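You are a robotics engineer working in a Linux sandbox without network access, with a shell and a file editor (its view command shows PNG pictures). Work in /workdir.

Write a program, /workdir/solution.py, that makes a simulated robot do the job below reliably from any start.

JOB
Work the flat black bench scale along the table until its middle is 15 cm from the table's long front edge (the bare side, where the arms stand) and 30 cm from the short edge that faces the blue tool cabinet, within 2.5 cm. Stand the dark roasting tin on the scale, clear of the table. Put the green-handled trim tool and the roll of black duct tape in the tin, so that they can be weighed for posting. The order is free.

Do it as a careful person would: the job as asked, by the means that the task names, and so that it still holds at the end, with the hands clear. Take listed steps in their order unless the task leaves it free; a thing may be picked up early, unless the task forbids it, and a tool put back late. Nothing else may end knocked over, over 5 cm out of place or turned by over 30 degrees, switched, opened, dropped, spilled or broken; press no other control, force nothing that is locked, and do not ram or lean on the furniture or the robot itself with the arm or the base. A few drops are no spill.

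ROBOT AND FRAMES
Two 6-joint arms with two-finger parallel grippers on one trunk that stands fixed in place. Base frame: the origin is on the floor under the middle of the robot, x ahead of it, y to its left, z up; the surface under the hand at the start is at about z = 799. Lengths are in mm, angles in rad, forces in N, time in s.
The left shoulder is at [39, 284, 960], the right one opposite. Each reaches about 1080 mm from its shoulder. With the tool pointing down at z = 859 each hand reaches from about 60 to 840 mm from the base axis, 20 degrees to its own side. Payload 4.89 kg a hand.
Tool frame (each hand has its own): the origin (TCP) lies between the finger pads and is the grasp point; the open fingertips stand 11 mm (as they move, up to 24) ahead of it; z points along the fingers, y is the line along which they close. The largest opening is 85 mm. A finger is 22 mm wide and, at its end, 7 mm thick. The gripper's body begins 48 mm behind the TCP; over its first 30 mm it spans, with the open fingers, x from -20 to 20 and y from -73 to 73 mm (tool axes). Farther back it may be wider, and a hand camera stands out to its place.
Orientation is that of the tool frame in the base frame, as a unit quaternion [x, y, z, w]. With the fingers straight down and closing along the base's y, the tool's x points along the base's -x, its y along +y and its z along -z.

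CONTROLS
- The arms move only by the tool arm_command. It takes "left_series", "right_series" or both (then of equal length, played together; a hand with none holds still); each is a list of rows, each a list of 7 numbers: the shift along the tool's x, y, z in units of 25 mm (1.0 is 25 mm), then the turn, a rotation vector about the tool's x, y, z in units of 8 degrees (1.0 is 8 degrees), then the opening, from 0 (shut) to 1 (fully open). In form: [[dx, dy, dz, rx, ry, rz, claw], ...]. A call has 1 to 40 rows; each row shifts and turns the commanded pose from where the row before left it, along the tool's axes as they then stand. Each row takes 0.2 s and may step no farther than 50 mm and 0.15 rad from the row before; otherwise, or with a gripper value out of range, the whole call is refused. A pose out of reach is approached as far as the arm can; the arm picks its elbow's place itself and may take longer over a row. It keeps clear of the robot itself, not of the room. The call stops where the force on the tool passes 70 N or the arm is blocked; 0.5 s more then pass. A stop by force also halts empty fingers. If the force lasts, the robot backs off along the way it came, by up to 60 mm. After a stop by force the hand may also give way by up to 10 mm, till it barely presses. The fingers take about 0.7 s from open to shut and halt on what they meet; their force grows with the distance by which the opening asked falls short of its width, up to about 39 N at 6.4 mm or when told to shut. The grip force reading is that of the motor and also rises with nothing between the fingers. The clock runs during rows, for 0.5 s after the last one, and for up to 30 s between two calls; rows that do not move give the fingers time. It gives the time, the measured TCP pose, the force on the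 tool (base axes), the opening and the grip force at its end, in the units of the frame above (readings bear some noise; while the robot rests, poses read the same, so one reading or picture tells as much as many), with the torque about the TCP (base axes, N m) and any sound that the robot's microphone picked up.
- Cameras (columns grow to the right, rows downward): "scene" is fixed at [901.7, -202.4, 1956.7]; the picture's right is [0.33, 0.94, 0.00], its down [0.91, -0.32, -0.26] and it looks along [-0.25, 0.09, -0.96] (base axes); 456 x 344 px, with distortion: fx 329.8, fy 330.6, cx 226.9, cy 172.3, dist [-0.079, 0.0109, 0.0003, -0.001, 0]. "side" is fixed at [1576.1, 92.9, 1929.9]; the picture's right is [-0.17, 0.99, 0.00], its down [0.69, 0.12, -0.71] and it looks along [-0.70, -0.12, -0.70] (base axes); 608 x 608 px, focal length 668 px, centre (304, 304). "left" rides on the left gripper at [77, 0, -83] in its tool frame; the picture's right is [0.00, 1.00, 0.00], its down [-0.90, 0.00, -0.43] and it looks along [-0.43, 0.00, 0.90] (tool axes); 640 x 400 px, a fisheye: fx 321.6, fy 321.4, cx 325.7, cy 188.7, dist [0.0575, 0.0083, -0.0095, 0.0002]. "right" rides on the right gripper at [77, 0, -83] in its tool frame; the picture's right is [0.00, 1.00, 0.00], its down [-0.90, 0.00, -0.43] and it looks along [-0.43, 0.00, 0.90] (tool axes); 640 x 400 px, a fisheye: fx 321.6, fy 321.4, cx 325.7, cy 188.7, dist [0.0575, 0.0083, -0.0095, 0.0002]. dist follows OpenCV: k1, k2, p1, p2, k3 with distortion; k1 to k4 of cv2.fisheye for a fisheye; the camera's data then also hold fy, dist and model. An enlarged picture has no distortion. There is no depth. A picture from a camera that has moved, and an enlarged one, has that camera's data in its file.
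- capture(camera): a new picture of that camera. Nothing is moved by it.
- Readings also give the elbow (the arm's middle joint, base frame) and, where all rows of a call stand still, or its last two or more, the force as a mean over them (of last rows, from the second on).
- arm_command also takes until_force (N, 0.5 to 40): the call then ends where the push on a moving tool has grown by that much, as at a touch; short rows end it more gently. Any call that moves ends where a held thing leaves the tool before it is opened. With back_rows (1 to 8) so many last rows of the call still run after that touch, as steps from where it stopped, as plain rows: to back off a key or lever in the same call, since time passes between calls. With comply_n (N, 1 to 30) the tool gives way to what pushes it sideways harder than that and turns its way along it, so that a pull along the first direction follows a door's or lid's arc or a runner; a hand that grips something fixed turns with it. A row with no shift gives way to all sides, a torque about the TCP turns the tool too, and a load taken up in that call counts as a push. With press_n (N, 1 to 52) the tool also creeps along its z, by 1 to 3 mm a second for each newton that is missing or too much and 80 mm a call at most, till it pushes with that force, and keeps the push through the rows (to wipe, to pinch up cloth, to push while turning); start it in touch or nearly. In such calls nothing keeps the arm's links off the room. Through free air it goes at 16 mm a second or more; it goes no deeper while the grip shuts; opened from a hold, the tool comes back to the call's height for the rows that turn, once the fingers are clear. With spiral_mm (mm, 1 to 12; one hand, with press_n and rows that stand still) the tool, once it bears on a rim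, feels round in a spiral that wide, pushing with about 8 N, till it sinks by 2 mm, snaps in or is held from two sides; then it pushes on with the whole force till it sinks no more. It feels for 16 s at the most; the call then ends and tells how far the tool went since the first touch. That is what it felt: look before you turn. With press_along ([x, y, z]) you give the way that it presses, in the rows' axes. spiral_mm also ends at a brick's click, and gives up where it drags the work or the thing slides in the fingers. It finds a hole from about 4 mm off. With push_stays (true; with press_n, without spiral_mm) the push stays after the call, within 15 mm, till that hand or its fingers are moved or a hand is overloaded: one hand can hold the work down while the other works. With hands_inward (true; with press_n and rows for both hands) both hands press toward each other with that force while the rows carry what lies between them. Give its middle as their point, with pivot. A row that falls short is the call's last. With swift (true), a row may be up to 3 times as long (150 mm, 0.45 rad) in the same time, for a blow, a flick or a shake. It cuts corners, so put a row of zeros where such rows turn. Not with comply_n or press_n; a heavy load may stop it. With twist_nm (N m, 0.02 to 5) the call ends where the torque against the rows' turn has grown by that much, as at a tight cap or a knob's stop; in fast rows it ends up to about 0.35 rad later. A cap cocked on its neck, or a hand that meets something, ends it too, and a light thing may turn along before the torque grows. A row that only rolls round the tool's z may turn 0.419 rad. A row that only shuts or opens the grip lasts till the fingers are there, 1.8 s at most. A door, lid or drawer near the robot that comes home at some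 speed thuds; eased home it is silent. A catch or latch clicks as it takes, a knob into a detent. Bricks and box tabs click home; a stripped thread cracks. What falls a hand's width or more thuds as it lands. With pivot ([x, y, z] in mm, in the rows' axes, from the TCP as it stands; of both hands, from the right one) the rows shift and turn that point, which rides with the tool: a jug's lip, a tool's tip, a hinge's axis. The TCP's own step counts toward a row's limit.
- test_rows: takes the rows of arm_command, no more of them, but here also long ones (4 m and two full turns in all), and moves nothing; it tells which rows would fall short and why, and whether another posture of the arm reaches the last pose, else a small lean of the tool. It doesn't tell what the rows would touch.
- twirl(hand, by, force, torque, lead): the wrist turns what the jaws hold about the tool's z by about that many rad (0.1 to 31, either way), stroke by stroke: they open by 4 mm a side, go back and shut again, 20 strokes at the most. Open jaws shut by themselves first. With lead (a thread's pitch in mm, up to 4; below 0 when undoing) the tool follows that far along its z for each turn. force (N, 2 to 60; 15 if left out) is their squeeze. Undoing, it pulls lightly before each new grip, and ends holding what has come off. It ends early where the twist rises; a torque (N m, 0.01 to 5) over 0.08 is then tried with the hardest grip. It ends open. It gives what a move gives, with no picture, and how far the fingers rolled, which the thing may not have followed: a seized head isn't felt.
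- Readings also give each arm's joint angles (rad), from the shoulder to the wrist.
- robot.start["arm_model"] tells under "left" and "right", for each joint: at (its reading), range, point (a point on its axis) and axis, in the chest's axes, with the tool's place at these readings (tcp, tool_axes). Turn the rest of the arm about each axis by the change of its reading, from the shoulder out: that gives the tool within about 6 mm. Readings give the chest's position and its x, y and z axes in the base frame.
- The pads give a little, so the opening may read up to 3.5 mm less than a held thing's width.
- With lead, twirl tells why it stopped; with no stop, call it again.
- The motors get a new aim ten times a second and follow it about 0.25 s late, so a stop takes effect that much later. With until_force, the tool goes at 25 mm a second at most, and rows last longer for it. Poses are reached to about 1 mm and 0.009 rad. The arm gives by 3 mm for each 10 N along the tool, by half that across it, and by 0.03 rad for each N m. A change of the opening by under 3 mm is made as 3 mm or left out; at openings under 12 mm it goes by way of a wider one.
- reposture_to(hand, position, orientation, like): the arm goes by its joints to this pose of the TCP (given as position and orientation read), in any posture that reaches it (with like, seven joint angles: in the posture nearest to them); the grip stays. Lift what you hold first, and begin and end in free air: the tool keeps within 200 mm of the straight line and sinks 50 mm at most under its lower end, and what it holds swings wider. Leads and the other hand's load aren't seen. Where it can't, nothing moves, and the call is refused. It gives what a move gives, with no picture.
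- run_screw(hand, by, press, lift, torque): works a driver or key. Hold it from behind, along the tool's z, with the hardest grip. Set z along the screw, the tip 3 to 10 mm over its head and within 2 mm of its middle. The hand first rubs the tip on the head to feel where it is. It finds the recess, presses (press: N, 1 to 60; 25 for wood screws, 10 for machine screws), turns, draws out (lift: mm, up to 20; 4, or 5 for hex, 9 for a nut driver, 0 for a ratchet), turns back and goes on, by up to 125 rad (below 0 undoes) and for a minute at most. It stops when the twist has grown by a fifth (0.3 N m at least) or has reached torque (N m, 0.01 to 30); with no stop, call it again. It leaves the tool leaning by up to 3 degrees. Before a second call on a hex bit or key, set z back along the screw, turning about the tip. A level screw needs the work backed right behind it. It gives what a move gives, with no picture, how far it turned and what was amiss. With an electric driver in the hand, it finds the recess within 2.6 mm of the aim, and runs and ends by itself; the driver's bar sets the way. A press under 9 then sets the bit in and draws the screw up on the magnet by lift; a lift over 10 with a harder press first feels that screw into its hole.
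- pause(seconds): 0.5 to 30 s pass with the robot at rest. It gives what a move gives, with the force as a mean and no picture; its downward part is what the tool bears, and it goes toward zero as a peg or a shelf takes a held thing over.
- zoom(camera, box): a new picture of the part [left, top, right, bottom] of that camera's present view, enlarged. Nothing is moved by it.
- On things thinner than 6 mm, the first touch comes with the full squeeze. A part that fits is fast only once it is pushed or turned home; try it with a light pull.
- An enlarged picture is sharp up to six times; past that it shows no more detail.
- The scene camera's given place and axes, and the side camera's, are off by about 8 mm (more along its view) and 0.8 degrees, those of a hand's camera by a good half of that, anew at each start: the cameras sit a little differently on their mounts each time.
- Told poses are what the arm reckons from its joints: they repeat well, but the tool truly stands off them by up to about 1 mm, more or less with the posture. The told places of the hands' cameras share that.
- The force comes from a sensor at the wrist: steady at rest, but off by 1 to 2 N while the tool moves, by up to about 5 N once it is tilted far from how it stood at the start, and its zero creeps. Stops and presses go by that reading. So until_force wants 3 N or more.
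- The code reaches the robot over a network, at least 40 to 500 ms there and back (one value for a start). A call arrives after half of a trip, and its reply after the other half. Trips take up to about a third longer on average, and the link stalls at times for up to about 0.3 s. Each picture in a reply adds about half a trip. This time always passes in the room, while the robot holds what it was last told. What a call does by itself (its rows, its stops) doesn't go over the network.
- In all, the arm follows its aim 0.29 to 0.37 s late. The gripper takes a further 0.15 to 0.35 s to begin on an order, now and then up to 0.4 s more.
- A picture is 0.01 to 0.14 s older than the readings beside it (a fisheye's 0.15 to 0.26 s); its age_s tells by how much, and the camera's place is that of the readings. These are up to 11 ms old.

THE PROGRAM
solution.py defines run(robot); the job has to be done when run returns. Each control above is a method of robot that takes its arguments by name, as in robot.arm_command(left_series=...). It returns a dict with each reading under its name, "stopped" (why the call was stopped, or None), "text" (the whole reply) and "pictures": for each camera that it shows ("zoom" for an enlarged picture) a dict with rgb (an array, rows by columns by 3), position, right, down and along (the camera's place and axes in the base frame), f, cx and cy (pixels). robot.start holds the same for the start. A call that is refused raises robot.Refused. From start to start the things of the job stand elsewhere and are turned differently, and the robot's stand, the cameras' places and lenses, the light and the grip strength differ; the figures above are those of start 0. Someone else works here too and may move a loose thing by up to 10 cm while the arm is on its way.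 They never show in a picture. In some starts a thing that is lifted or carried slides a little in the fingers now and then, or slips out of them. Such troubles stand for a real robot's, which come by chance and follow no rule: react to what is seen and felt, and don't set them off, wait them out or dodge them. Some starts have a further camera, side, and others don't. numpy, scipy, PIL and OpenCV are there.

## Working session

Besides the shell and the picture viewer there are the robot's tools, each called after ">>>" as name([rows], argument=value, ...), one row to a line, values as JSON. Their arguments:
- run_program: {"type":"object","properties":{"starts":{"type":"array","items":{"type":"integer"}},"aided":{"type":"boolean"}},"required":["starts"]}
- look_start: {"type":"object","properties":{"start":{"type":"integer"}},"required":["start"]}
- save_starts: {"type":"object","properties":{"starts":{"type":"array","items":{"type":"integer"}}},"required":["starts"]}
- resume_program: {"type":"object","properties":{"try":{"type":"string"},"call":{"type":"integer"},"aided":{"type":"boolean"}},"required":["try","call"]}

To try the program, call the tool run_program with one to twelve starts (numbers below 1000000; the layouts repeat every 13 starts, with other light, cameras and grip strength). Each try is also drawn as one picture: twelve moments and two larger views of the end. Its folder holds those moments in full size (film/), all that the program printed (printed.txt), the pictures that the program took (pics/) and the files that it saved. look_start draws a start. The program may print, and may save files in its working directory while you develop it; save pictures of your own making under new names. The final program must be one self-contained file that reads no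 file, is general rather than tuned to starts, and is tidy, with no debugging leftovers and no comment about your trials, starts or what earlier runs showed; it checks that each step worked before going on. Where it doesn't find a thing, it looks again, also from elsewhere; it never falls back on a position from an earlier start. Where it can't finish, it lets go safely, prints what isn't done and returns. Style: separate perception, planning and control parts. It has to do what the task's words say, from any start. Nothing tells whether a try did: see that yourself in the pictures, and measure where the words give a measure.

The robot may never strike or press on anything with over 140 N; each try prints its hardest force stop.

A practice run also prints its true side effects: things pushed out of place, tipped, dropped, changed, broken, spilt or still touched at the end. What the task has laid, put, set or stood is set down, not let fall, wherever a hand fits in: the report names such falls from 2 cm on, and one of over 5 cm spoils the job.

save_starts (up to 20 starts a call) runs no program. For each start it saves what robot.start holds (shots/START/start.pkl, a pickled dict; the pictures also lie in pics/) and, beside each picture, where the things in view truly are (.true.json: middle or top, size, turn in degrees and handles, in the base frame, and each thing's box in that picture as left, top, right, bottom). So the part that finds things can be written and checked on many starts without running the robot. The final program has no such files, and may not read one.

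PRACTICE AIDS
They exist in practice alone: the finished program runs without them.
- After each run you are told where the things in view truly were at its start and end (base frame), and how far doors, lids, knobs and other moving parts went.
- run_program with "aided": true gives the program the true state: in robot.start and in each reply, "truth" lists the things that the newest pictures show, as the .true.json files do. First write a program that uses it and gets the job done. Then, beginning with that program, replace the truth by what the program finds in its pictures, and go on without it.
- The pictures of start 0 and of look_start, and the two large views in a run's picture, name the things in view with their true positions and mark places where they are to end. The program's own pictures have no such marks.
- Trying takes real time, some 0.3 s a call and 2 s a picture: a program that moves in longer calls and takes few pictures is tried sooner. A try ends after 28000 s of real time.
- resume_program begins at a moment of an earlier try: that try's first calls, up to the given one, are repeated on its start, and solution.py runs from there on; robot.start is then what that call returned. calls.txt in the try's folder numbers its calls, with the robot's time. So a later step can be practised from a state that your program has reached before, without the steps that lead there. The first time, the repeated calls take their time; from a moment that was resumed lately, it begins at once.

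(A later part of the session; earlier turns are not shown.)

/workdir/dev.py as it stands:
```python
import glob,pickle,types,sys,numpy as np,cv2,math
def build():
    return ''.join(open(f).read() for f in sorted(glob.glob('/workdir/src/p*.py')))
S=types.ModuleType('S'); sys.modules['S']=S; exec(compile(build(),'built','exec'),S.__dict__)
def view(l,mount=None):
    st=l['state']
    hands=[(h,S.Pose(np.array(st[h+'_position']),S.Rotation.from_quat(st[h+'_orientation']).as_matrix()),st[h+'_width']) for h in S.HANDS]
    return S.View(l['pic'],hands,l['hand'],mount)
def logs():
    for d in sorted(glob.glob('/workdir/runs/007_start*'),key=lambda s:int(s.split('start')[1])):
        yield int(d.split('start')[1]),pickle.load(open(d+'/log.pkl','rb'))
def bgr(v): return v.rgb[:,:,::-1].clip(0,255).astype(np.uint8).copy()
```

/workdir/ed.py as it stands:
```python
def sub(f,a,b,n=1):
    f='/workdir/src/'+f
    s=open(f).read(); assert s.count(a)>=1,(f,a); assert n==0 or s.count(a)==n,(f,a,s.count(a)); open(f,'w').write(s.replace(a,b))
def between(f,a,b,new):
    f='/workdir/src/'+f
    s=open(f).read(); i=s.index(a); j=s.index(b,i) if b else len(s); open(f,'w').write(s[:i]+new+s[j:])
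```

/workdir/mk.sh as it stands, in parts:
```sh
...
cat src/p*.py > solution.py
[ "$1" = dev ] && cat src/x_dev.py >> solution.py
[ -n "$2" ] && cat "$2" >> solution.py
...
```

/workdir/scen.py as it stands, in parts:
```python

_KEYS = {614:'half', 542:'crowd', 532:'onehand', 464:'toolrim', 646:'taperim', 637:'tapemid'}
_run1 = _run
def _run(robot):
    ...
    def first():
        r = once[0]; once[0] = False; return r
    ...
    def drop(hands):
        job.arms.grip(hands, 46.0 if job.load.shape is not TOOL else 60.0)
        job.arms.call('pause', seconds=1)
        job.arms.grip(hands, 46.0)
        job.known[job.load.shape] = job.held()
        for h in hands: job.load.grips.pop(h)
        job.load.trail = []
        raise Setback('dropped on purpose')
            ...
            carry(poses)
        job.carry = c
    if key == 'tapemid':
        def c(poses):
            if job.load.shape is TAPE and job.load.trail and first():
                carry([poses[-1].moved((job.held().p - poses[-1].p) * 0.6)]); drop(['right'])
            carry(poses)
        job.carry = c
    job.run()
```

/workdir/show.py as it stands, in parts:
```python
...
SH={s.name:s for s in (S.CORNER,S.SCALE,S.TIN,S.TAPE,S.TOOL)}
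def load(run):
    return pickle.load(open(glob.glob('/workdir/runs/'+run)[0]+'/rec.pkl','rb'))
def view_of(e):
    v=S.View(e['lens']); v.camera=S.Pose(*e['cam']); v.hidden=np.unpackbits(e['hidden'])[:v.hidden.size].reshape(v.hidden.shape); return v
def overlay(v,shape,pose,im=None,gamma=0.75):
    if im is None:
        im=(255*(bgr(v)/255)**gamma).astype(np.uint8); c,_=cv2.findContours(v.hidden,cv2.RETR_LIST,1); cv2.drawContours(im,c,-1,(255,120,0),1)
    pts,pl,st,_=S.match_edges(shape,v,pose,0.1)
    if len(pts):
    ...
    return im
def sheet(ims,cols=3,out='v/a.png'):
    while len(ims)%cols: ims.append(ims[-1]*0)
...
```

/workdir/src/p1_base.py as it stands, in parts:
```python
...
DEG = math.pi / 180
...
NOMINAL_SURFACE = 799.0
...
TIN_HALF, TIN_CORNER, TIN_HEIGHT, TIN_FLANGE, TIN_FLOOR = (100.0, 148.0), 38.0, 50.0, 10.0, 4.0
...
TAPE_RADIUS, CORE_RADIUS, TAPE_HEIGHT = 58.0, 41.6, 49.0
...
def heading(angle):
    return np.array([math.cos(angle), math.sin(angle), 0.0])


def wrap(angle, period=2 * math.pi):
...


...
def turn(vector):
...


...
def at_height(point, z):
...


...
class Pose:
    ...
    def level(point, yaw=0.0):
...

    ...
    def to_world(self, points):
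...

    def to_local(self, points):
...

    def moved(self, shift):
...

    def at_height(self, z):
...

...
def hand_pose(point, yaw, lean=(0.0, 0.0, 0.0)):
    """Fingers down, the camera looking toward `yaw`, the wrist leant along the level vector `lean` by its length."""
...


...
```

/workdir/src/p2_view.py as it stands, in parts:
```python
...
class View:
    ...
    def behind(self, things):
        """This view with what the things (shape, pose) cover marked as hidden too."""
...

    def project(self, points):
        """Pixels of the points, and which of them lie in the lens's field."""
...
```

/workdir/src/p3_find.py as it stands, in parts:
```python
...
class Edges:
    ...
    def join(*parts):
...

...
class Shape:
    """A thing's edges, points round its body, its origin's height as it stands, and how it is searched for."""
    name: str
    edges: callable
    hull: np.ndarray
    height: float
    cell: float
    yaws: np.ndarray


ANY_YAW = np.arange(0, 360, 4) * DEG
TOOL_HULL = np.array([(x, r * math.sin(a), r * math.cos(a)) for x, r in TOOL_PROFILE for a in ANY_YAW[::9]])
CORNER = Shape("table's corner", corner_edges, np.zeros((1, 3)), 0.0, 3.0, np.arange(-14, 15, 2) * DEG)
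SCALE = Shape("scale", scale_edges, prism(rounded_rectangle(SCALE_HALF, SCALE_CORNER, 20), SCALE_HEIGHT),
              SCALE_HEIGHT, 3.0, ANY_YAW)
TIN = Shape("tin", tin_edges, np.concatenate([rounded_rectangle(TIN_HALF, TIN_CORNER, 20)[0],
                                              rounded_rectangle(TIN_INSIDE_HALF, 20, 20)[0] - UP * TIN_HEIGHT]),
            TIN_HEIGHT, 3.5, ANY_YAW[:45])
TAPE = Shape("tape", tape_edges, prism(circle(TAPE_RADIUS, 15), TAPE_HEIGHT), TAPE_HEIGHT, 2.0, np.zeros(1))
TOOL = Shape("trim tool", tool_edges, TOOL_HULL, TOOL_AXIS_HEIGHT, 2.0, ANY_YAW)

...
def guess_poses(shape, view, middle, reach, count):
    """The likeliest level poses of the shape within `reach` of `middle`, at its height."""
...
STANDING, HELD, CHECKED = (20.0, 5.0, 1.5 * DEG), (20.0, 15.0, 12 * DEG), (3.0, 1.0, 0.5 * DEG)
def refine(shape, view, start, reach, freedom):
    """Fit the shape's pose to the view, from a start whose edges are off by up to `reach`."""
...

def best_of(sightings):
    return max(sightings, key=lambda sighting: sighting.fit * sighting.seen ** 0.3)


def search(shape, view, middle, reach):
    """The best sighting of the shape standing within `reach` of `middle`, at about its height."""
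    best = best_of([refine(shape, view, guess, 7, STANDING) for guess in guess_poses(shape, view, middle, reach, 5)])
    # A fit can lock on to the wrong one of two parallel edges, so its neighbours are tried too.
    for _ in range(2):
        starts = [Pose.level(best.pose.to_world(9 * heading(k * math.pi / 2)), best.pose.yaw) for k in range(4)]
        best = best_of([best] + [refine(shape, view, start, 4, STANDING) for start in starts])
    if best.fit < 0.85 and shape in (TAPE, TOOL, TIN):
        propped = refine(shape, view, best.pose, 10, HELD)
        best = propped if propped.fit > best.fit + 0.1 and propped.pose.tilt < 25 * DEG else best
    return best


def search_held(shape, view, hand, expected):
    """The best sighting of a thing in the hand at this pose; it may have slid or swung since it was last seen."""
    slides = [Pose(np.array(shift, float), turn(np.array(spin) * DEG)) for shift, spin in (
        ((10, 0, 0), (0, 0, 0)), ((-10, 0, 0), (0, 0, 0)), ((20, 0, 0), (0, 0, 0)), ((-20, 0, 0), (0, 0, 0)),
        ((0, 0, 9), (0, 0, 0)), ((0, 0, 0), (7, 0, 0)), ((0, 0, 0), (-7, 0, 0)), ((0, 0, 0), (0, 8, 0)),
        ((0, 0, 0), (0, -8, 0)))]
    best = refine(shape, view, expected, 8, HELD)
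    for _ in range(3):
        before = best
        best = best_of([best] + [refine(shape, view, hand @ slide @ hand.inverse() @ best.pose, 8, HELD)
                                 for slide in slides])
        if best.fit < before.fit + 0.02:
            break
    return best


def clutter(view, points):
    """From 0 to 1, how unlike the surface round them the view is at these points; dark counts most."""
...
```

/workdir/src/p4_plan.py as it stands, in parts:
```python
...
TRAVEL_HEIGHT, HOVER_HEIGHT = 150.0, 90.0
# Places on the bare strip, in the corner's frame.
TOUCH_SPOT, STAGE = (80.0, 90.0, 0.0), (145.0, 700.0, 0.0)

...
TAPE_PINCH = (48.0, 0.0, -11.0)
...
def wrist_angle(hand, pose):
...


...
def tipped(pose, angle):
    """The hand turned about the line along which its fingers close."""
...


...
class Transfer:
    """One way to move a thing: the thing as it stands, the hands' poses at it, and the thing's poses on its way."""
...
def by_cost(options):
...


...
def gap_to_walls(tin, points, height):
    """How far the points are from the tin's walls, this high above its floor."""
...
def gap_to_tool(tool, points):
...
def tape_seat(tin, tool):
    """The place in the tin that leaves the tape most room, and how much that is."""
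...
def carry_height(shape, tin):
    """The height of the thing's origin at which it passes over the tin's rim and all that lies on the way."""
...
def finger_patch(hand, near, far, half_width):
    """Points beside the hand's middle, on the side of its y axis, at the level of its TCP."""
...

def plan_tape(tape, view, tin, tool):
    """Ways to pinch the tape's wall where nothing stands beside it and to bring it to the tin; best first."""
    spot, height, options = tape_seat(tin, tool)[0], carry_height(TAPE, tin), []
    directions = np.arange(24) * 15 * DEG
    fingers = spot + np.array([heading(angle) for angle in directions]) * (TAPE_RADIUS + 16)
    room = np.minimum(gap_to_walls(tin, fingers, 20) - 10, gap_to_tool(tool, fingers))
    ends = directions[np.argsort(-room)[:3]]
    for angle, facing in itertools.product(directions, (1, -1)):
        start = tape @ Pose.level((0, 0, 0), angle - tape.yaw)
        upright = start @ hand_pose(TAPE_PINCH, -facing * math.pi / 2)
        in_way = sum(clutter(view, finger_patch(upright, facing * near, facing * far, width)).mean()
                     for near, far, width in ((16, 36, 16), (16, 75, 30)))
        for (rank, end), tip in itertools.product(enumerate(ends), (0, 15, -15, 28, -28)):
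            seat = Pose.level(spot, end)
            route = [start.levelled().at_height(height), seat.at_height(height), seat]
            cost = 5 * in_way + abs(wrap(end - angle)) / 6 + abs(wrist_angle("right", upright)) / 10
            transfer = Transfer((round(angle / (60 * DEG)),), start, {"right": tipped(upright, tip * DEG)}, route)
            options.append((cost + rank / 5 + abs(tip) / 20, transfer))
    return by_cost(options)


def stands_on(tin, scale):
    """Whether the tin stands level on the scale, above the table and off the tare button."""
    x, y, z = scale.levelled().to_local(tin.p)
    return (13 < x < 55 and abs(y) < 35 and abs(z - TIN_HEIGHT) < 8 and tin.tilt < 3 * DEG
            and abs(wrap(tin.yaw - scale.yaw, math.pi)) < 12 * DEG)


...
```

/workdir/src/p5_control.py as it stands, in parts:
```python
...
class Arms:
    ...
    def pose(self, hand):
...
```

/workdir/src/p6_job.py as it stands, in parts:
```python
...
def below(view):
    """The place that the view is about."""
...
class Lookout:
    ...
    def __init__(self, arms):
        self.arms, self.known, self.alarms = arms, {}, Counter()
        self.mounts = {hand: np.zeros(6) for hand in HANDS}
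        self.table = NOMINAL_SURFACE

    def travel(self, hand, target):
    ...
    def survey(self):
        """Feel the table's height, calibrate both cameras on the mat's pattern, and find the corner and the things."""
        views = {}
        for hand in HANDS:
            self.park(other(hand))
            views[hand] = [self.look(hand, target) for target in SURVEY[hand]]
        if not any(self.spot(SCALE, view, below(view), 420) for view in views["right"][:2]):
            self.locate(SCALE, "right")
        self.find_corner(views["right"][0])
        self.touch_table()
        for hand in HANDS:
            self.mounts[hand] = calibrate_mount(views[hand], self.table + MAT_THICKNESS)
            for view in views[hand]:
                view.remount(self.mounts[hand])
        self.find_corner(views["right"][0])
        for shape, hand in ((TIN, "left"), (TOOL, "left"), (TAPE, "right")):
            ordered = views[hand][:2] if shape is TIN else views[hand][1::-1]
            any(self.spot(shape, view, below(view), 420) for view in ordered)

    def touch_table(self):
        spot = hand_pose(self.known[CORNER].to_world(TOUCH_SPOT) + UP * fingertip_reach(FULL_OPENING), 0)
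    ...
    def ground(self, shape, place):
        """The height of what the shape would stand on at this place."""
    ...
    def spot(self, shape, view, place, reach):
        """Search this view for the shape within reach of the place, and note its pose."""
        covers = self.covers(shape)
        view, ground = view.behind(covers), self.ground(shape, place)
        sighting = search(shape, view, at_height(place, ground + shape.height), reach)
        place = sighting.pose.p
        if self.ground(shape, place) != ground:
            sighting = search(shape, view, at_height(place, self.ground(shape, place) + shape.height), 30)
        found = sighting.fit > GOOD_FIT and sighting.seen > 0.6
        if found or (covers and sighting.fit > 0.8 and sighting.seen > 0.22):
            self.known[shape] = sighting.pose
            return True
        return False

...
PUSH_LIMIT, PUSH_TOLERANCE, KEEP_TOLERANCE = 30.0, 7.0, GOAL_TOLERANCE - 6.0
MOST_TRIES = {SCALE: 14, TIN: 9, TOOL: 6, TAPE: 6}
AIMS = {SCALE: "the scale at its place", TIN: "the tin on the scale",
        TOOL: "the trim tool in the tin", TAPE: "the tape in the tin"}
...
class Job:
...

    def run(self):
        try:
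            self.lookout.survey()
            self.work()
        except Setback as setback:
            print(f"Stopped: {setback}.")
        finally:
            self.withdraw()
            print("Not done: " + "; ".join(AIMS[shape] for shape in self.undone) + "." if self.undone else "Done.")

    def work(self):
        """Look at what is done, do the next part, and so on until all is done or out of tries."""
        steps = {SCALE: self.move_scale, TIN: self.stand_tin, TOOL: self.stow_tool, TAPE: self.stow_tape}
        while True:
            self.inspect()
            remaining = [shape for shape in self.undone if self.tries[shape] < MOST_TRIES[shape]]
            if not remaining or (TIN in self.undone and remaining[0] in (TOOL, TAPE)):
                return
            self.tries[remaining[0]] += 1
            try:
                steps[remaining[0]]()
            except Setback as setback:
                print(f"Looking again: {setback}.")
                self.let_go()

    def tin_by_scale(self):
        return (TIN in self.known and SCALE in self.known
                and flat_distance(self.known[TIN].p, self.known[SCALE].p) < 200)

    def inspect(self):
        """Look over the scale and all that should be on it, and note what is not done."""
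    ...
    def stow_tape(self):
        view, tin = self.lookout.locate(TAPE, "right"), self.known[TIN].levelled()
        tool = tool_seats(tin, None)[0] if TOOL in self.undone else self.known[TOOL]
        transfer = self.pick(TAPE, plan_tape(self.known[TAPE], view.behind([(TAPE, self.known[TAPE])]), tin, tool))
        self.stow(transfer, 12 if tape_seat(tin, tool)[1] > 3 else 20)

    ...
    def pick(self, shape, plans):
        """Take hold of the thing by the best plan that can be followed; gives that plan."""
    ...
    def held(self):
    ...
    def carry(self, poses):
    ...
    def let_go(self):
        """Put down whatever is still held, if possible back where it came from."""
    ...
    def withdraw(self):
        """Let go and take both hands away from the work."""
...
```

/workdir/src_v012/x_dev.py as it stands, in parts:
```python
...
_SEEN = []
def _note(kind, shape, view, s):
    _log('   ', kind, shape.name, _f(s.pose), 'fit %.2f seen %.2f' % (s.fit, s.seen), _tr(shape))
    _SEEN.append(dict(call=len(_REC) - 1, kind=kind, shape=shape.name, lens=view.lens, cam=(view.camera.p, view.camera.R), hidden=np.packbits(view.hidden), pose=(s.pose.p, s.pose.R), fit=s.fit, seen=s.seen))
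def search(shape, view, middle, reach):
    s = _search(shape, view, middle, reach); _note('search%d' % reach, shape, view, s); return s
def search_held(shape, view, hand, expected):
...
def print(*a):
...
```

```bash
cd /workdir && python3 - <<'E'
from ed import *
between('p3_find.py','def search(shape, view, middle, reach):','def search_held(','''def search(shape, view, middle, reach):
    """The best sighting of the shape within `reach` of `middle`: standing at about that height, or else propped up."""
    sightings = [refine(shape, view, guess, 7, STANDING) for guess in guess_poses(shape, view, middle, reach, 5)]
    best = best_of(sightings)
    # A fit can lock on to the wrong one of two parallel edges, so its neighbours are tried too.
    for _ in range(2):
        starts = [Pose.level(best.pose.to_world(9 * heading(k * math.pi / 2)), best.pose.yaw) for k in range(4)]
        best = best_of([best] + [refine(shape, view, start, 4, STANDING) for start in starts])
    if best.fit < 0.87 and shape.props:
        propped = search_propped(shape, view, [best.pose] + [sighting.pose for sighting in sightings[:2]])
        if propped.fit > max(0.8, best.fit + 0.07) and propped.pose.p[2] > middle[2] - 15:
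            return propped
    return best


def search_propped(shape, view, guesses):
    """The best sighting of a thing that lies on or leans against another, where the view shows these level guesses."""
    sightings = []
    for guess, (rise, tip) in itertools.product(guesses, shape.props):
        toward = view.camera.p - guess.p
        start = Pose(guess.p + toward * rise / toward[2], guess.R @ turn(tip))
        sightings.append(refine(shape, view, start, 10, HELD))
    for count in (4, 2, 1):
        sightings = [refine(shape, view, sighting.pose, 8, HELD) for sighting in sorted(sightings, key=merit)[-count:]]
    return sightings[0]


''')
sub('p3_find.py','''def best_of(sightings):
    return max(sightings, key=lambda sighting: sighting.fit * sighting.seen ** 0.3)
''','''def merit(sighting):
    return sighting.fit * sighting.seen ** 0.3


def best_of(sightings):
    return max(sightings, key=merit)
''')
sub('p3_find.py','''    """A thing's edges, points round its body, its origin's height as it stands, and how it is searched for."""
''','''    """A thing's edges, points round its body, its origin's height as it stands, and how it is searched for.

    `props` lists rises and tips (rotation vectors in its own frame) with which it may lie propped up.
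    """
''')
sub('p3_find.py','''    yaws: np.ndarray


ANY_YAW''','''    yaws: np.ndarray
    props: tuple = ()


def tips(rise, angle, count):
    """Props at this rise, tipped by the angle toward so many sides."""
    return tuple((rise, angle * DEG * heading(math.pi / 2 + 2 * math.pi * k / count)) for k in range(count))


ANY_YAW''')
sub('p3_find.py','''            TIN_HEIGHT, 3.5, ANY_YAW[:45])''','''            TIN_HEIGHT, 3.5, ANY_YAW[:45], tips(0, 0, 1) + tips(10, 6, 4))''')
sub('p3_find.py','''TAPE_HEIGHT, 2.0, np.zeros(1))''','''TAPE_HEIGHT, 2.0, np.zeros(1),
             tips(15, 0, 1) + tips(20, 32, 8))''')
sub('p3_find.py','''TOOL_AXIS_HEIGHT, 2.0, ANY_YAW)''','''TOOL_AXIS_HEIGHT, 2.0, ANY_YAW,
             tips(15, 0, 1) + tips(35, 0, 1) + tips(58, 0, 1) + tips(12, 12, 2) + tips(42, 12, 2))''')
sub('p6_job.py','''            sighting = search(shape, view, at_height(place, self.ground(shape, place) + shape.height), 30)
''','''            again = search(shape, view, at_height(place, self.ground(shape, place) + shape.height), 30)
            sighting = sighting if sighting.fit > again.fit + 0.07 else again
''')
E
./mk.sh; cat > tp.py <<'E'
from show import *
import time,sys
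def truth_at(rec,call,name):
    for k in range(call,-1,-1):
        r=rec[k][2]
        if isinstance(r,dict):
            for t in r.get('truth') or []:
                if t['name']==name: return t
N={'scale': 'bench scale', 'tin': 'roasting tin', 'tape': 'duct tape roll', 'trim tool': 'trim clip tool'}
for run,name,lo in (('013_start16','trim tool',186),('013_start17','tape',150),('013_start18','tape',153),('013_start13','tin',95),('013_start15','tin',95)):
    rec,seen=load(run); done=set(); n=0
    for e in seen:
        if e['shape']!=name or e['call']<lo or not e['kind'].startswith('search') or e['call'] in done: continue
        done.add(e['call']); sh=SH[name]; t=truth_at(rec,e['call'],N[name])
        if name=='tin' and t['tilt']<2: continue
        n+=1
        if n>11: break
        v=view_of(e); mid=np.array([*e['pose'][0][:2],(819 if run in('013_start16','013_start17') else 800)+sh.height]); t0=time.time()
        s=S.search(sh,v,mid,int(e['kind'][6:]))
        print(run[4:],e['call'],e['kind'],'old %.2f'%e['fit'],s.pose.p.round(0),'t%.0f'%np.degrees(s.pose.tilt),'fit %.2f seen %.2f'%(s.fit,s.seen),t['centre'],t['tilt'],'%.1fs'%(time.time()-t0))
E
python3 tp.py
```

```text
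1445 solution.py
start16 191 search30 old 0.84 [ 442. -198.  881.] t2 fit 0.95 seen 1.00 [456.0, -258.0, 878.0] 2 1.4s
start16 195 search30 old 0.70 [ 444. -197.  880.] t2 fit 0.95 seen 1.00 [456.0, -258.0, 878.0] 2 1.4s
start16 198 search30 old 0.85 [ 445. -198.  880.] t2 fit 0.95 seen 0.99 [456.0, -258.0, 878.0] 2 1.4s
start16 207 search30 old 0.73 [ 442. -198.  882.] t2 fit 0.96 seen 1.00 [456.0, -258.0, 878.0] 2 1.5s
start16 211 search30 old 0.77 [ 445. -197.  880.] t2 fit 0.94 seen 1.00 [456.0, -258.0, 878.0] 2 1.5s
start16 219 search30 old 0.96 [ 442. -198.  882.] t2 fit 0.95 seen 1.00 [456.0, -258.0, 878.0] 2 1.4s
start16 223 search30 old 0.54 [ 444. -197.  880.] t2 fit 0.94 seen 1.00 [456.0, -258.0, 878.0] 2 1.4s
start16 231 search30 old 0.96 [ 442. -198.  882.] t2 fit 0.95 seen 1.00 [456.0, -258.0, 878.0] 2 1.4s
start16 259 search30 old 0.85 [ 443. -199.  881.] t2 fit 0.94 seen 1.00 [457.0, -259.0, 878.0] 2 1.3s
start17 156 search30 old 0.99 [ 568. -285.  897.] t35 fit 0.99 seen 0.87 [583.0, -280.0, 872.0] 35 0.9s
start17 159 search30 old 0.71 [ 569. -285.  895.] t35 fit 1.00 seen 1.00 [583.0, -280.0, 872.0] 35 0.9s
start17 162 search30 old 0.69 [ 570. -288.  898.] t35 fit 0.99 seen 1.00 [583.0, -280.0, 872.0] 35 0.9s
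start17 165 search30 old 0.38 [ 570. -285.  897.] t34 fit 1.00 seen 1.00 [583.0, -280.0, 872.0] 35 0.9s
start17 168 search350 old 0.70 [ 565. -284.  901.] t36 fit 1.00 seen 0.44 [583.0, -280.0, 872.0] 35 1.0s
start17 171 search350 old 0.44 [ 823. -242.  868.] t0 fit 0.40 seen 1.00 [583.0, -280.0, 872.0] 35 1.0s
start17 174 search350 old 0.67 [ 566. -290.  899.] t35 fit 0.99 seen 0.76 [583.0, -280.0, 872.0] 35 1.0s
start17 177 search350 old 0.53 [1043. -117.  867.] t0 fit 0.68 seen 0.55 [583.0, -280.0, 872.0] 35 1.1s
start17 181 search350 old 0.36 [821.  94. 869.] t0 fit 0.44 seen 0.83 [583.0, -280.0, 872.0] 35 1.0s
start17 184 search350 old 0.42 [ 857. -204.  869.] t0 fit 0.46 seen 1.00 [583.0, -280.0, 872.0] 35 0.9s
start17 187 search350 old 0.19 [807. 477. 868.] t0 fit 0.21 seen 1.00 [583.0, -280.0, 872.0] 35 1.0s
start18 158 search30 old 0.39 [ 748. -416.  879.] t39 fit 0.95 seen 1.00 [755.0, -400.0, 856.0] 41 0.9s
start18 161 search30 old 0.76 [ 748. -418.  880.] t39 fit 0.98 seen 1.00 [755.0, -400.0, 856.0] 41 0.9s
start13 103 search30 old 0.73 [ 381. -139.  860.] t2 fit 0.84 seen 0.93 [383.0, -137.0, 833.0] 5 0.8s
start13 107 search30 old 0.79 [ 381. -138.  859.] t3 fit 0.79 seen 0.94 [383.0, -137.0, 833.0] 5 0.8s
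```

```bash
cd /workdir && python3 - <<'E'
from ed import *
between('p4_plan.py','def plan_tape(','def stands_on(','''def plan_tape(tape, view, tin, tool, corner):
    """Ways to pinch the tape's wall where nothing stands beside it and to bring it to the tin; best first.

    From the back of the table it goes by the short edge, so as not to pass over what lies on the mat.
    """
    spot, height, options = tape_seat(tin, tool)[0], carry_height(TAPE, tin), []
    detour = [at_height(corner.to_world(LANE), height)] if corner.to_local(tape.p)[0] > LANE[0] else []
    directions = np.arange(24) * 15 * DEG
    fingers = spot + np.array([heading(angle) for angle in directions]) * (TAPE_RADIUS + 16)
    room = np.minimum(gap_to_walls(tin, fingers, 20) - 10, gap_to_tool(tool, fingers))
    ends = directions[np.argsort(-room)[:3]]
    for angle, facing in itertools.product(directions, (1, -1)):
        start = tape @ Pose.level((0, 0, 0), angle - tape.yaw)
        upright = start @ hand_pose(TAPE_PINCH, -facing * math.pi / 2)
        in_way = sum(clutter(view, finger_patch(upright, facing * near, facing * far, width)).mean()
                     for near, far, width in ((16, 36, 16), (16, 75, 30)))
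        way_out = [Pose.level(point, start.yaw) for point in [at_height(tape.p, height), *detour]]
        for (rank, end), tip in itertools.product(enumerate(ends), np.array([0, 15, -15, 28, -28]) * DEG):
            seat, grasp = Pose.level(spot, end), tipped(upright, tip)
            cost = (5 * in_way + abs(wrap(end - angle)) / 6 + abs(wrist_angle("right", upright)) / 10 + rank / 5
                    + 4 * (grasp.tilt ** 2 + tip ** 2) + (tape.p[2] - grasp.p[2]) / 40)
            options.append((cost, Transfer((round(angle / (60 * DEG)),), start, {"right": grasp},
                                           [*way_out, seat.at_height(height), seat])))
    return by_cost(options)


''')
sub('p4_plan.py','''# Places on the bare strip, in the corner's frame.
TOUCH_SPOT, STAGE = (80.0, 90.0, 0.0), (145.0, 700.0, 0.0)''','''# Free places in the corner's frame: two on the bare strip, and one by the short edge.
TOUCH_SPOT, STAGE, LANE = (80.0, 90.0, 0.0), (145.0, 700.0, 0.0), (400.0, 78.0, 0.0)''')
sub('p6_job.py','''        transfer = self.pick(TAPE, plan_tape(self.known[TAPE], view.behind([(TAPE, self.known[TAPE])]), tin, tool))
''','''        tape = self.known[TAPE]
        transfer = self.pick(TAPE, plan_tape(tape, view.behind([(TAPE, tape)]), tin, tool, self.known[CORNER]))
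''')
between('p6_job.py','    def run(self):','    def tin_by_scale(self):','''    def run(self):
        try:
            self.work()
        finally:
            self.withdraw()
            print("Not done: " + "; ".join(AIMS[shape] for shape in self.undone) + "." if self.undone else "Done.")

    def work(self):
        """Look at what is done, do the next part, and so on until all is done or out of tries."""
        steps = {SCALE: self.move_scale, TIN: self.stand_tin, TOOL: self.stow_tool, TAPE: self.stow_tape}
        while self.tries[None] < MOST_BLIND_TRIES:
            part = None
            try:
                if not self.lookout.surveyed:
                    self.lookout.survey()
                self.inspect()
                remaining = [shape for shape in self.undone if self.tries[shape] < MOST_TRIES[shape]]
                if not remaining or (TIN in self.undone and remaining[0] in (TOOL, TAPE)):
                    return
                part = remaining[0]
                steps[part]()
            except Setback as setback:
                print(f"Looking again: {setback}.")
                self.let_go()
            self.tries[part] += 1

''')
sub('p6_job.py','''MOST_TRIES = {SCALE: 14, TIN: 9, TOOL: 6, TAPE: 6}
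''','''# Tries at each part of the job, and rounds in which the looking itself may fail.
MOST_TRIES, MOST_BLIND_TRIES = {SCALE: 14, TIN: 10, TOOL: 9, TAPE: 9}, 4
''')
sub('p6_job.py','''        self.table = NOMINAL_SURFACE
''','''        self.table, self.surveyed = NOMINAL_SURFACE, False
''')
sub('p6_job.py','''            any(self.spot(shape, view, below(view), 420) for view in ordered)
''','''            any(self.spot(shape, view, below(view), 420) for view in ordered)
        self.surveyed = True
''')
sub('x_dev.py',"def _note(kind, shape, view, s):","def _note(kind, shape, view, s, middle=None):")
sub('x_dev.py',"fit=s.fit, seen=s.seen))","fit=s.fit, seen=s.seen, middle=middle))")
sub('x_dev.py',"_note('search%d' % reach, shape, view, s)","_note('search%d' % reach, shape, view, s, middle)")
E
./mk.sh; python3 lint.py
python3 - <<'E'
s=open('/workdir/scen.py').read()
s=s.replace("    job.run()","""    if key == 'tapelean':
        def c(poses):
            if job.load.shape is TAPE and job.load.trail and first():
                end = poses[-1]
                carry([end.moved((job.held().p - end.p) * 0.6)]); drop(['right'])
            carry(poses)
        job.carry = c
    if key == 'toolright':
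        def c(poses):
            if job.load.shape is TOOL and len(poses) > 1 and first():
                carry(poses[:-1] + [poses[-1].moved((40, 40, 0)) @ Pose.level((60, 0, 0), 50 * DEG)]); drop(['left'])
            carry(poses)
        job.carry = c
    if key == 'dropin':
        def c(poses):
            carry(poses)
            if job.load.shape is TAPE and len(job.load.trail) > 1 and first():
                drop(['right'])
        job.carry = c
    job.run()""")
s=s.replace("_KEYS = {614:'half', 542:'crowd', 532:'onehand', 464:'toolrim', 646:'taperim', 637:'tapemid'}","_KEYS = {614:'toolright', 542:'dropin', 464:'toolrim', 646:'taperim', 637:'tapelean'}")
open('/workdir/scen.py','w').write(s)
E
./mk.sh dev scen.py
```

```text
1454 solution.py
unused __matmul__
1599 solution.py
```

>>> run_program(starts=[13,14,16,17,18], aided=true)

```text
start 13: the program ran to its end; ended at 1352 s after 575 calls; force stops 0; side effects: none; picture: runs/014_start13/film.png
truly, at the start (base frame, mm): bench scale middle [463.0, -154.0, 806.0], turned -65.0 degrees; bare table strip top [425.0, 200.0, 797.0], turned -90.0 degrees; roasting tin middle [362.0, 302.0, 822.0], turned -86.0 degrees; bench scale pan top [479.0, -146.0, 815.0], turned -65.0 degrees; trim clip tool middle [736.0, 248.0, 813.0], turned -90.0 degrees; duct tape roll middle [843.0, -449.0, 824.0], turned -90.0 degrees; flashlight middle [756.0, 302.0, 817.0], turned -58.0 degrees; 13 mm hex socket middle [807.0, 233.0, 813.0], turned 110.0 degrees; star-drive screw middle [792.0, 171.0, 806.0], turned -163.0 degrees; port gasket middle [747.0, -193.0, 869.0], turned -90.0 degrees; hose pliers middle [772.0, 102.0, 805.0], turned -90.0 degrees; near second captive bolt middle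 [684.0, -168.0, 842.0], slid to -0.0 (shut 0.0, open 10.0); rail bolt middle [735.0, -255.0, 853.0], turned -90.0 degrees; star-drive screw middle [803.0, 188.0, 806.0], turned -152.0 degrees; rail bolt middle [720.0, -148.0, 853.0], turned -90.0 degrees; near third captive bolt middle [700.0, -270.0, 842.0], slid to -0.0 (shut 0.0, open 10.0)
truly, at the end (base frame, mm): bench scale middle [428.0, -302.0, 806.0], turned -65.0 degrees; bare table strip top [425.0, 200.0, 797.0], turned -90.0 degrees; roasting tin middle [450.0, -292.0, 840.0], turned -66.0 degrees; bench scale pan top [444.0, -294.0, 815.0], turned -65.0 degrees; trim clip tool middle [423.0, -297.0, 833.0], turned 130.0 degrees; duct tape roll middle [496.0, -346.0, 843.0], turned -165.0 degrees; bench scale tare button middle [373.0, -388.0, 816.0], slid to -0.0 (shut 0.0, open 2.0)
truly, parts that move: near second captive bolt slides from 0 (shut) to 10 (open) mm: -0 at the start, -0 to -0 on the way, -0 at the end; near third captive bolt slides from 0 (shut) to 10 (open) mm: -0 at the start, -0 to -0 on the way, -0 at the end; pliers handle turns from 0 (shut) to 22 (open) degrees: -0 at the start, -0 to -0 on the way, -0 at the end; lockout tail cap turns from 0 (shut) to 90 (open) degrees: 0 at the start, 0 to 0 on the way, 0 at the end; telescopic handle slides from 0 (shut) to 70 (open) mm: -0 at the start, -0 to -0 on the way, -0 at the end; bench scale tare button slides from 0 (shut) to 2 (open) mm: -0 at the start, -0 to -0 on the way, -0 at the end; near right captive bolt slides from 0 (shut) to 10 (open) mm: -0 at the start, -0 to -0 on the way, -0 at the end; far right captive bolt slides from 0 (shut) to 10 (open) mm: -0 at the start, -0 to -0 on the way, -0 at the end
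Looking again: dropped on purpose.
Looking again: the trim tool is not to be seen.
Looking again: the trim tool is not to be seen.
Looking again: the trim tool is not to be seen.
Looking again: the trim tool is not to be seen.
Looking again: the trim tool is not to be seen.
Looking again: the trim tool is not to be seen.
Looking again: the trim tool is not to be seen.
Not done: the trim tool in the tin.

start 14: the program ran to its end; ended at 325 s after 156 calls; force stops 0; side effects: none; picture: runs/014_start14/film.png
truly, at the start (base frame, mm): bench scale middle [487.0, -133.0, 806.0], turned -65.0 degrees; bare table strip top [475.0, 200.0, 797.0], turned -90.0 degrees; roasting tin middle [498.0, 254.0, 822.0], turned 110.0 degrees; bench scale pan top [503.0, -125.0, 815.0], turned -65.0 degrees; trim clip tool middle [786.0, 248.0, 813.0], turned -90.0 degrees; duct tape roll middle [857.0, -466.0, 824.0], turned 85.0 degrees; rail bolt middle [785.0, -255.0, 853.0], turned -90.0 degrees; port gasket middle [797.0, -193.0, 869.0], turned -90.0 degrees; port gasket middle [812.0, -295.0, 869.0], turned -90.0 degrees; rail bolt middle [770.0, -148.0, 853.0], turned -90.0 degrees; near right captive bolt middle [792.0, -366.0, 849.0], slid to -0.0 (shut 0.0, open 10.0); oil-stained paper wad middle [802.0, -293.0, 832.0]; port gasket middle [781.0, -88.0, 869.0], turned -90.0 degrees; port gasket middle [866.0, -247.0, 869.0], turned -90.0 degrees; port gasket middle [850.0, -143.0, 869.0], turned -90.0 degrees; intake manifold middle [823.0, -178.0, 835.0], turned -90.0 degrees
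truly, at the end (base frame, mm): bench scale middle [483.0, -299.0, 806.0], turned -64.0 degrees; bare table strip top [475.0, 200.0, 797.0], turned -90.0 degrees; roasting tin middle [507.0, -286.0, 840.0], turned 115.0 degrees; bench scale pan top [499.0, -291.0, 815.0], turned -64.0 degrees; trim clip tool middle [473.0, -296.0, 832.0], turned 156.0 degrees; duct tape roll middle [543.0, -315.0, 843.0], turned 32.0 degrees; bench scale tare button middle [429.0, -385.0, 816.0], slid to -0.0 (shut 0.0, open 2.0)
truly, parts that move: near right captive bolt slides from 0 (shut) to 10 (open) mm: -0 at the start, -0 to -0 on the way, -0 at the end; near left captive bolt slides from 0 (shut) to 10 (open) mm: -0 at the start, -0 to -0 on the way, -0 at the end; lockout tail cap turns from 0 (shut) to 90 (open) degrees: 0 at the start, 0 to 0 on the way, 0 at the end; pliers handle turns from 0 (shut) to 22 (open) degrees: -0 at the start, -0 to -0 on the way, -0 at the end; flashlight button slides from 0 (shut) to 2 (open) mm: -0 at the start, -0 to -0 on the way, -0 at the end; bench scale tare button slides from 0 (shut) to 2 (open) mm: -0 at the start, -0 to -0 on the way, -0 at the end; far right captive bolt slides from 0 (shut) to 10 (open) mm: -0 at the start, -0 to -0 on the way, -0 at the end; near second captive bolt slides from 0 (shut) to 10 (open) mm: -0 at the start, -0 to -0 on the way, -0 at the end
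Looking again: dropped on purpose.
Done.

start 16: the program ran to its end; ended at 467 s after 212 calls; force stops 0; side effects: none; picture: runs/014_start16/film.png
truly, at the start (base frame, mm): bench scale middle [498.0, -188.0, 806.0], turned -65.0 degrees; bare table strip top [475.0, 150.0, 797.0], turned -90.0 degrees; roasting tin middle [438.0, 304.0, 822.0], turned 78.0 degrees; bench scale pan top [514.0, -180.0, 815.0], turned -65.0 degrees; trim clip tool middle [786.0, 198.0, 813.0], turned -90.0 degrees; duct tape roll middle [893.0, -499.0, 824.0], turned -90.0 degrees; rail bolt middle [785.0, -305.0, 853.0], turned -90.0 degrees; port gasket middle [812.0, -345.0, 869.0], turned -90.0 degrees; near right captive bolt middle [792.0, -416.0, 849.0], slid to -0.0 (shut 0.0, open 10.0); near second captive bolt middle [733.0, -218.0, 842.0], slid to -0.0 (shut 0.0, open 10.0); port gasket middle [797.0, -243.0, 869.0], turned -90.0 degrees; oil-stained paper wad middle [802.0, -343.0, 832.0]; rail bolt middle [770.0, -198.0, 853.0], turned -90.0 degrees; dust cap middle [754.0, -478.0, 811.0], turned -90.0 degrees; bench scale tare button middle [443.0, -274.0, 816.0], slid to -0.0 (shut 0.0, open 2.0); port gasket middle [866.0, -297.0, 869.0], turned -90.0 degrees
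truly, at the end (base frame, mm): bench scale middle [480.0, -354.0, 806.0], turned -65.0 degrees; bare table strip top [475.0, 150.0, 797.0], turned -90.0 degrees; roasting tin middle [499.0, -345.0, 840.0], turned 114.0 degrees; bench scale pan top [496.0, -346.0, 815.0], turned -65.0 degrees; trim clip tool middle [468.0, -356.0, 832.0], turned 156.0 degrees; duct tape roll middle [544.0, -399.0, 843.0], turned -17.0 degrees; bench scale tare button middle [426.0, -440.0, 816.0], slid to -0.0 (shut 0.0, open 2.0)
truly, parts that move: near right captive bolt slides from 0 (shut) to 10 (open) mm: -0 at the start, -0 to -0 on the way, -0 at the end; near second captive bolt slides from 0 (shut) to 10 (open) mm: -0 at the start, -0 to -0 on the way, -0 at the end; bench scale tare button slides from 0 (shut) to 2 (open) mm: -0 at the start, -0 to -0 on the way, -0 at the end; lockout tail cap turns from 0 (shut) to 90 (open) degrees: 0 at the start, 0 to 0 on the way, 0 at the end; near third captive bolt slides from 0 (shut) to 10 (open) mm: -0 at the start, -0 to -0 on the way, -0 at the end; far right captive bolt slides from 0 (shut) to 10 (open) mm: -0 at the start, -0 to -0 on the way, -0 at the end; near left captive bolt slides from 0 (shut) to 10 (open) mm: -0 at the start, -0 to -0 on the way, -0 at the end; swivel drive turns from -10 (shut) to 115 (open) degrees: 0 at the start, 0 to 0 on the way, 0 at the end
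Looking again: dropped on purpose.
Done.

start 17: the program ran to its end; ended at 350 s after 186 calls; force stops 0; side effects: none; picture: runs/014_start17/film.png
truly, at the start (base frame, mm): bench scale middle [485.0, -106.0, 806.0], turned -65.0 degrees; bare table strip top [475.0, 250.0, 797.0], turned -90.0 degrees; roasting tin middle [502.0, 404.0, 822.0], turned 84.0 degrees; bench scale pan top [501.0, -98.0, 815.0], turned -65.0 degrees; trim clip tool middle [786.0, 298.0, 813.0], turned -90.0 degrees; duct tape roll middle [893.0, -399.0, 824.0], turned -90.0 degrees; bench scale tare button middle [430.0, -192.0, 816.0], slid to -0.0 (shut 0.0, open 2.0); flashlight middle [806.0, 352.0, 817.0], turned -58.0 degrees; near third captive bolt middle [750.0, -220.0, 842.0], slid to -0.0 (shut 0.0, open 10.0); hose pliers middle [822.0, 152.0, 805.0], turned -90.0 degrees; star-drive screw middle [842.0, 221.0, 806.0], turned -163.0 degrees; 13 mm hex socket middle [857.0, 283.0, 813.0], turned 110.0 degrees; near left captive bolt middle [742.0, 23.0, 847.0], slid to -0.0 (shut 0.0, open 10.0); pliers handle middle [811.0, 134.0, 805.0], turned to -0.0 degrees (shut 0.0, open 22.0); near second captive bolt middle [734.0, -118.0, 842.0], slid to -0.0 (shut 0.0, open 10.0); rusty hex screw middle [849.0, 211.0, 806.0], turned -172.0 degrees
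truly, at the end (base frame, mm): bench scale middle [481.0, -251.0, 806.0], turned -65.0 degrees; bare table strip top [475.0, 250.0, 797.0], turned -90.0 degrees; roasting tin middle [505.0, -242.0, 840.0], turned 114.0 degrees; bench scale pan top [497.0, -243.0, 815.0], turned -65.0 degrees; trim clip tool middle [478.0, -251.0, 832.0], turned 157.0 degrees; duct tape roll middle [550.0, -292.0, 843.0], turned -35.0 degrees
truly, parts that move: bench scale tare button slides from 0 (shut) to 2 (open) mm: -0 at the start, -0 to -0 on the way, -0 at the end; near third captive bolt slides from 0 (shut) to 10 (open) mm: -0 at the start, -0 to -0 on the way, -0 at the end; near left captive bolt slides from 0 (shut) to 10 (open) mm: -0 at the start, -0 to -0 on the way, -0 at the end; pliers handle turns from 0 (shut) to 22 (open) degrees: -0 at the start, -0 to -0 on the way, -0 at the end; near second captive bolt slides from 0 (shut) to 10 (open) mm: -0 at the start, -0 to -0 on the way, -0 at the end; far left captive bolt slides from 0 (shut) to 10 (open) mm: -0 at the start, -0 to -0 on the way, -0 at the end; telescopic handle slides from 0 (shut) to 70 (open) mm: -0 at the start, -0 to -0 on the way, -0 at the end; flashlight button slides from 0 (shut) to 2 (open) mm: -0 at the start, -0 to -0 on the way, -0 at the end
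Looking again: dropped on purpose.
Done.

start 18: the program ran to its end; ended at 348 s after 183 calls; force stops 0; side effects: none; picture: runs/014_start18/film.png
truly, at the start (base frame, mm): bench scale middle [480.0, -138.0, 806.0], turned -65.0 degrees; bare table strip top [475.0, 200.0, 797.0], turned -90.0 degrees; roasting tin middle [474.0, 366.0, 822.0], turned -53.0 degrees; bench scale pan top [496.0, -130.0, 815.0], turned -65.0 degrees; trim clip tool middle [786.0, 248.0, 813.0], turned -90.0 degrees; duct tape roll middle [893.0, -449.0, 824.0], turned -90.0 degrees; bench scale tare button middle [425.0, -224.0, 816.0], slid to -0.0 (shut 0.0, open 2.0); near third captive bolt middle [750.0, -270.0, 842.0], slid to -0.0 (shut 0.0, open 10.0); near second captive bolt middle [734.0, -168.0, 842.0], slid to -0.0 (shut 0.0, open 10.0); flashlight middle [806.0, 302.0, 817.0], turned -58.0 degrees; rail bolt middle [785.0, -255.0, 853.0], turned -90.0 degrees; port gasket middle [797.0, -193.0, 869.0], turned -90.0 degrees; port gasket middle [812.0, -295.0, 869.0], turned -90.0 degrees; rail bolt middle [770.0, -148.0, 853.0], turned -90.0 degrees; near right captive bolt middle [792.0, -366.0, 849.0], slid to -0.0 (shut 0.0, open 10.0); oil-stained paper wad middle [802.0, -293.0, 832.0]
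truly, at the end (base frame, mm): bench scale middle [481.0, -304.0, 806.0], turned -67.0 degrees; bare table strip top [475.0, 200.0, 797.0], turned -90.0 degrees; roasting tin middle [505.0, -300.0, 840.0], turned -68.0 degrees; bench scale pan top [498.0, -297.0, 815.0], turned -67.0 degrees; trim clip tool middle [473.0, -308.0, 832.0], turned 154.0 degrees; duct tape roll middle [551.0, -356.0, 843.0], turned 86.0 degrees; bench scale tare button middle [424.0, -388.0, 816.0], slid to -0.0 (shut 0.0, open 2.0)
truly, parts that move: bench scale tare button slides from 0 (shut) to 2 (open) mm: -0 at the start, -0 to -0 on the way, -0 at the end; near third captive bolt slides from 0 (shut) to 10 (open) mm: -0 at the start, -0 to -0 on the way, -0 at the end; near second captive bolt slides from 0 (shut) to 10 (open) mm: -0 at the start, -0 to -0 on the way, -0 at the end; near right captive bolt slides from 0 (shut) to 10 (open) mm: -0 at the start, -0 to -0 on the way, -0 at the end; lockout tail cap turns from 0 (shut) to 90 (open) degrees: 0 at the start, 0 to 0 on the way, 0 at the end; pliers handle turns from 0 (shut) to 22 (open) degrees: -0 at the start, -0 to -0 on the way, -0 at the end; far right captive bolt slides from 0 (shut) to 10 (open) mm: -0 at the start, -0 to -0 on the way, -0 at the end; near left captive bolt slides from 0 (shut) to 10 (open) mm: -0 at the start, -0 to -0 on the way, -0 at the end
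Looking again: the scale is no longer where it was seen.
Looking again: dropped on purpose.
Done.
```

```bash
cd /workdir && grep -v " test every" runs/014_start13/trace.txt | awk '/dropped on purpose/{f=1} f' | grep "capture\|trim tool" | head -24 | cut -c1-170
```

```text
 274.7 #129 capture right
 274.7     search30 trim tool (452.7 -281.9 839.5 y-34.1 t0.2) fit 0.61 seen 0.96 TRUE [501.0, -317.0, 853.0] y-166.0 t55 z[757.0, 950.0]
 274.7     search190 trim tool (452.7 -281.9 839.5 y-34.1 t0.2) fit 0.61 seen 0.96 TRUE [501.0, -317.0, 853.0] y-166.0 t55 z[757.0, 950.0]
 281.1 #132 capture right
 281.1     search30 trim tool (452.5 -282.2 843.3 y-35.3 t0.5) fit 0.71 seen 0.98 TRUE [501.0, -317.0, 853.0] y-166.0 t55 z[757.0, 950.0]
 281.1     search190 trim tool (452.5 -282.2 843.3 y-35.3 t0.5) fit 0.71 seen 0.98 TRUE [501.0, -317.0, 853.0] y-166.0 t55 z[757.0, 950.0]
 288.1 #135 capture right
 288.1     search30 trim tool (453.8 -282.1 836.5 y-34.0 t0.1) fit 0.63 seen 1.00 TRUE [501.0, -317.0, 853.0] y-166.0 t55 z[757.0, 950.0]
 288.1     search190 trim tool (453.8 -282.1 836.5 y-34.0 t0.1) fit 0.63 seen 1.00 TRUE [501.0, -317.0, 853.0] y-166.0 t55 z[757.0, 950.0]
 296.5 #138 capture right
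 296.5     search30 trim tool (453.5 -281.1 841.7 y-38.4 t0.5) fit 0.71 seen 1.00 TRUE [501.0, -317.0, 853.0] y-166.0 t55 z[757.0, 950.0]
 296.5     search190 trim tool (453.5 -281.1 841.7 y-38.4 t0.5) fit 0.71 seen 1.00 TRUE [501.0, -317.0, 853.0] y-166.0 t55 z[757.0, 950.0]
 308.8 #142 capture left
 308.8     search30 trim tool (452.6 -282.0 842.9 y-35.6 t0.4) fit 0.68 seen 1.00 TRUE [501.0, -317.0, 853.0] y-166.0 t55 z[757.0, 950.0]
 308.8     search190 trim tool (452.6 -282.0 842.9 y-35.6 t0.4) fit 0.68 seen 1.00 TRUE [501.0, -317.0, 853.0] y-166.0 t55 z[757.0, 950.0]
 316.0 #145 capture left
 316.0     search30 trim tool (452.8 -281.2 834.9 y-34.4 t0.1) fit 0.63 seen 1.00 TRUE [501.0, -317.0, 853.0] y-166.0 t55 z[757.0, 950.0]
 316.0     search190 trim tool (452.9 -281.4 836.0 y-34.4 t0.1) fit 0.62 seen 1.00 TRUE [501.0, -317.0, 853.0] y-166.0 t55 z[757.0, 950.0]
 324.6 #148 capture left
 324.6     search30 trim tool (453.4 -281.1 841.8 y-38.5 t0.5) fit 0.72 seen 1.00 TRUE [501.0, -317.0, 853.0] y-166.0 t55 z[757.0, 950.0]
 324.6     search190 trim tool (453.4 -281.1 841.8 y-38.5 t0.5) fit 0.72 seen 1.00 TRUE [501.0, -317.0, 853.0] y-166.0 t55 z[757.0, 950.0]
 336.8 #152 capture right
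 336.8     search350 trim tool (452.0 -282.1 843.6 y-36.0 t0.7) fit 0.69 seen 0.99 TRUE [501.0, -317.0, 853.0] y-166.0 t55 z[757.0, 950.0]
 342.7 #155 capture right
```

```bash
cd /workdir && python3 - <<'E'
from show import *
rec,seen=load('014_start13'); ims=[]
for c in (129,132,138):
    e=[e for e in seen if e['call']==c and e['shape']=='trim tool'][0]; v=view_of(e); p=S.Pose(*e['pose'])
    im=overlay(v,S.TOOL,p); px,_=v.project(p.to_world([[60,0,0]])); x,y=px[0].astype(int)
    x0,y0=max(0,x-160),max(0,y-120); ims.append(cv2.resize(im[y0:y0+240,x0:x0+320],(640,480),interpolation=cv2.INTER_CUBIC))
sheet(ims)
E
```

```text
(no output)
```

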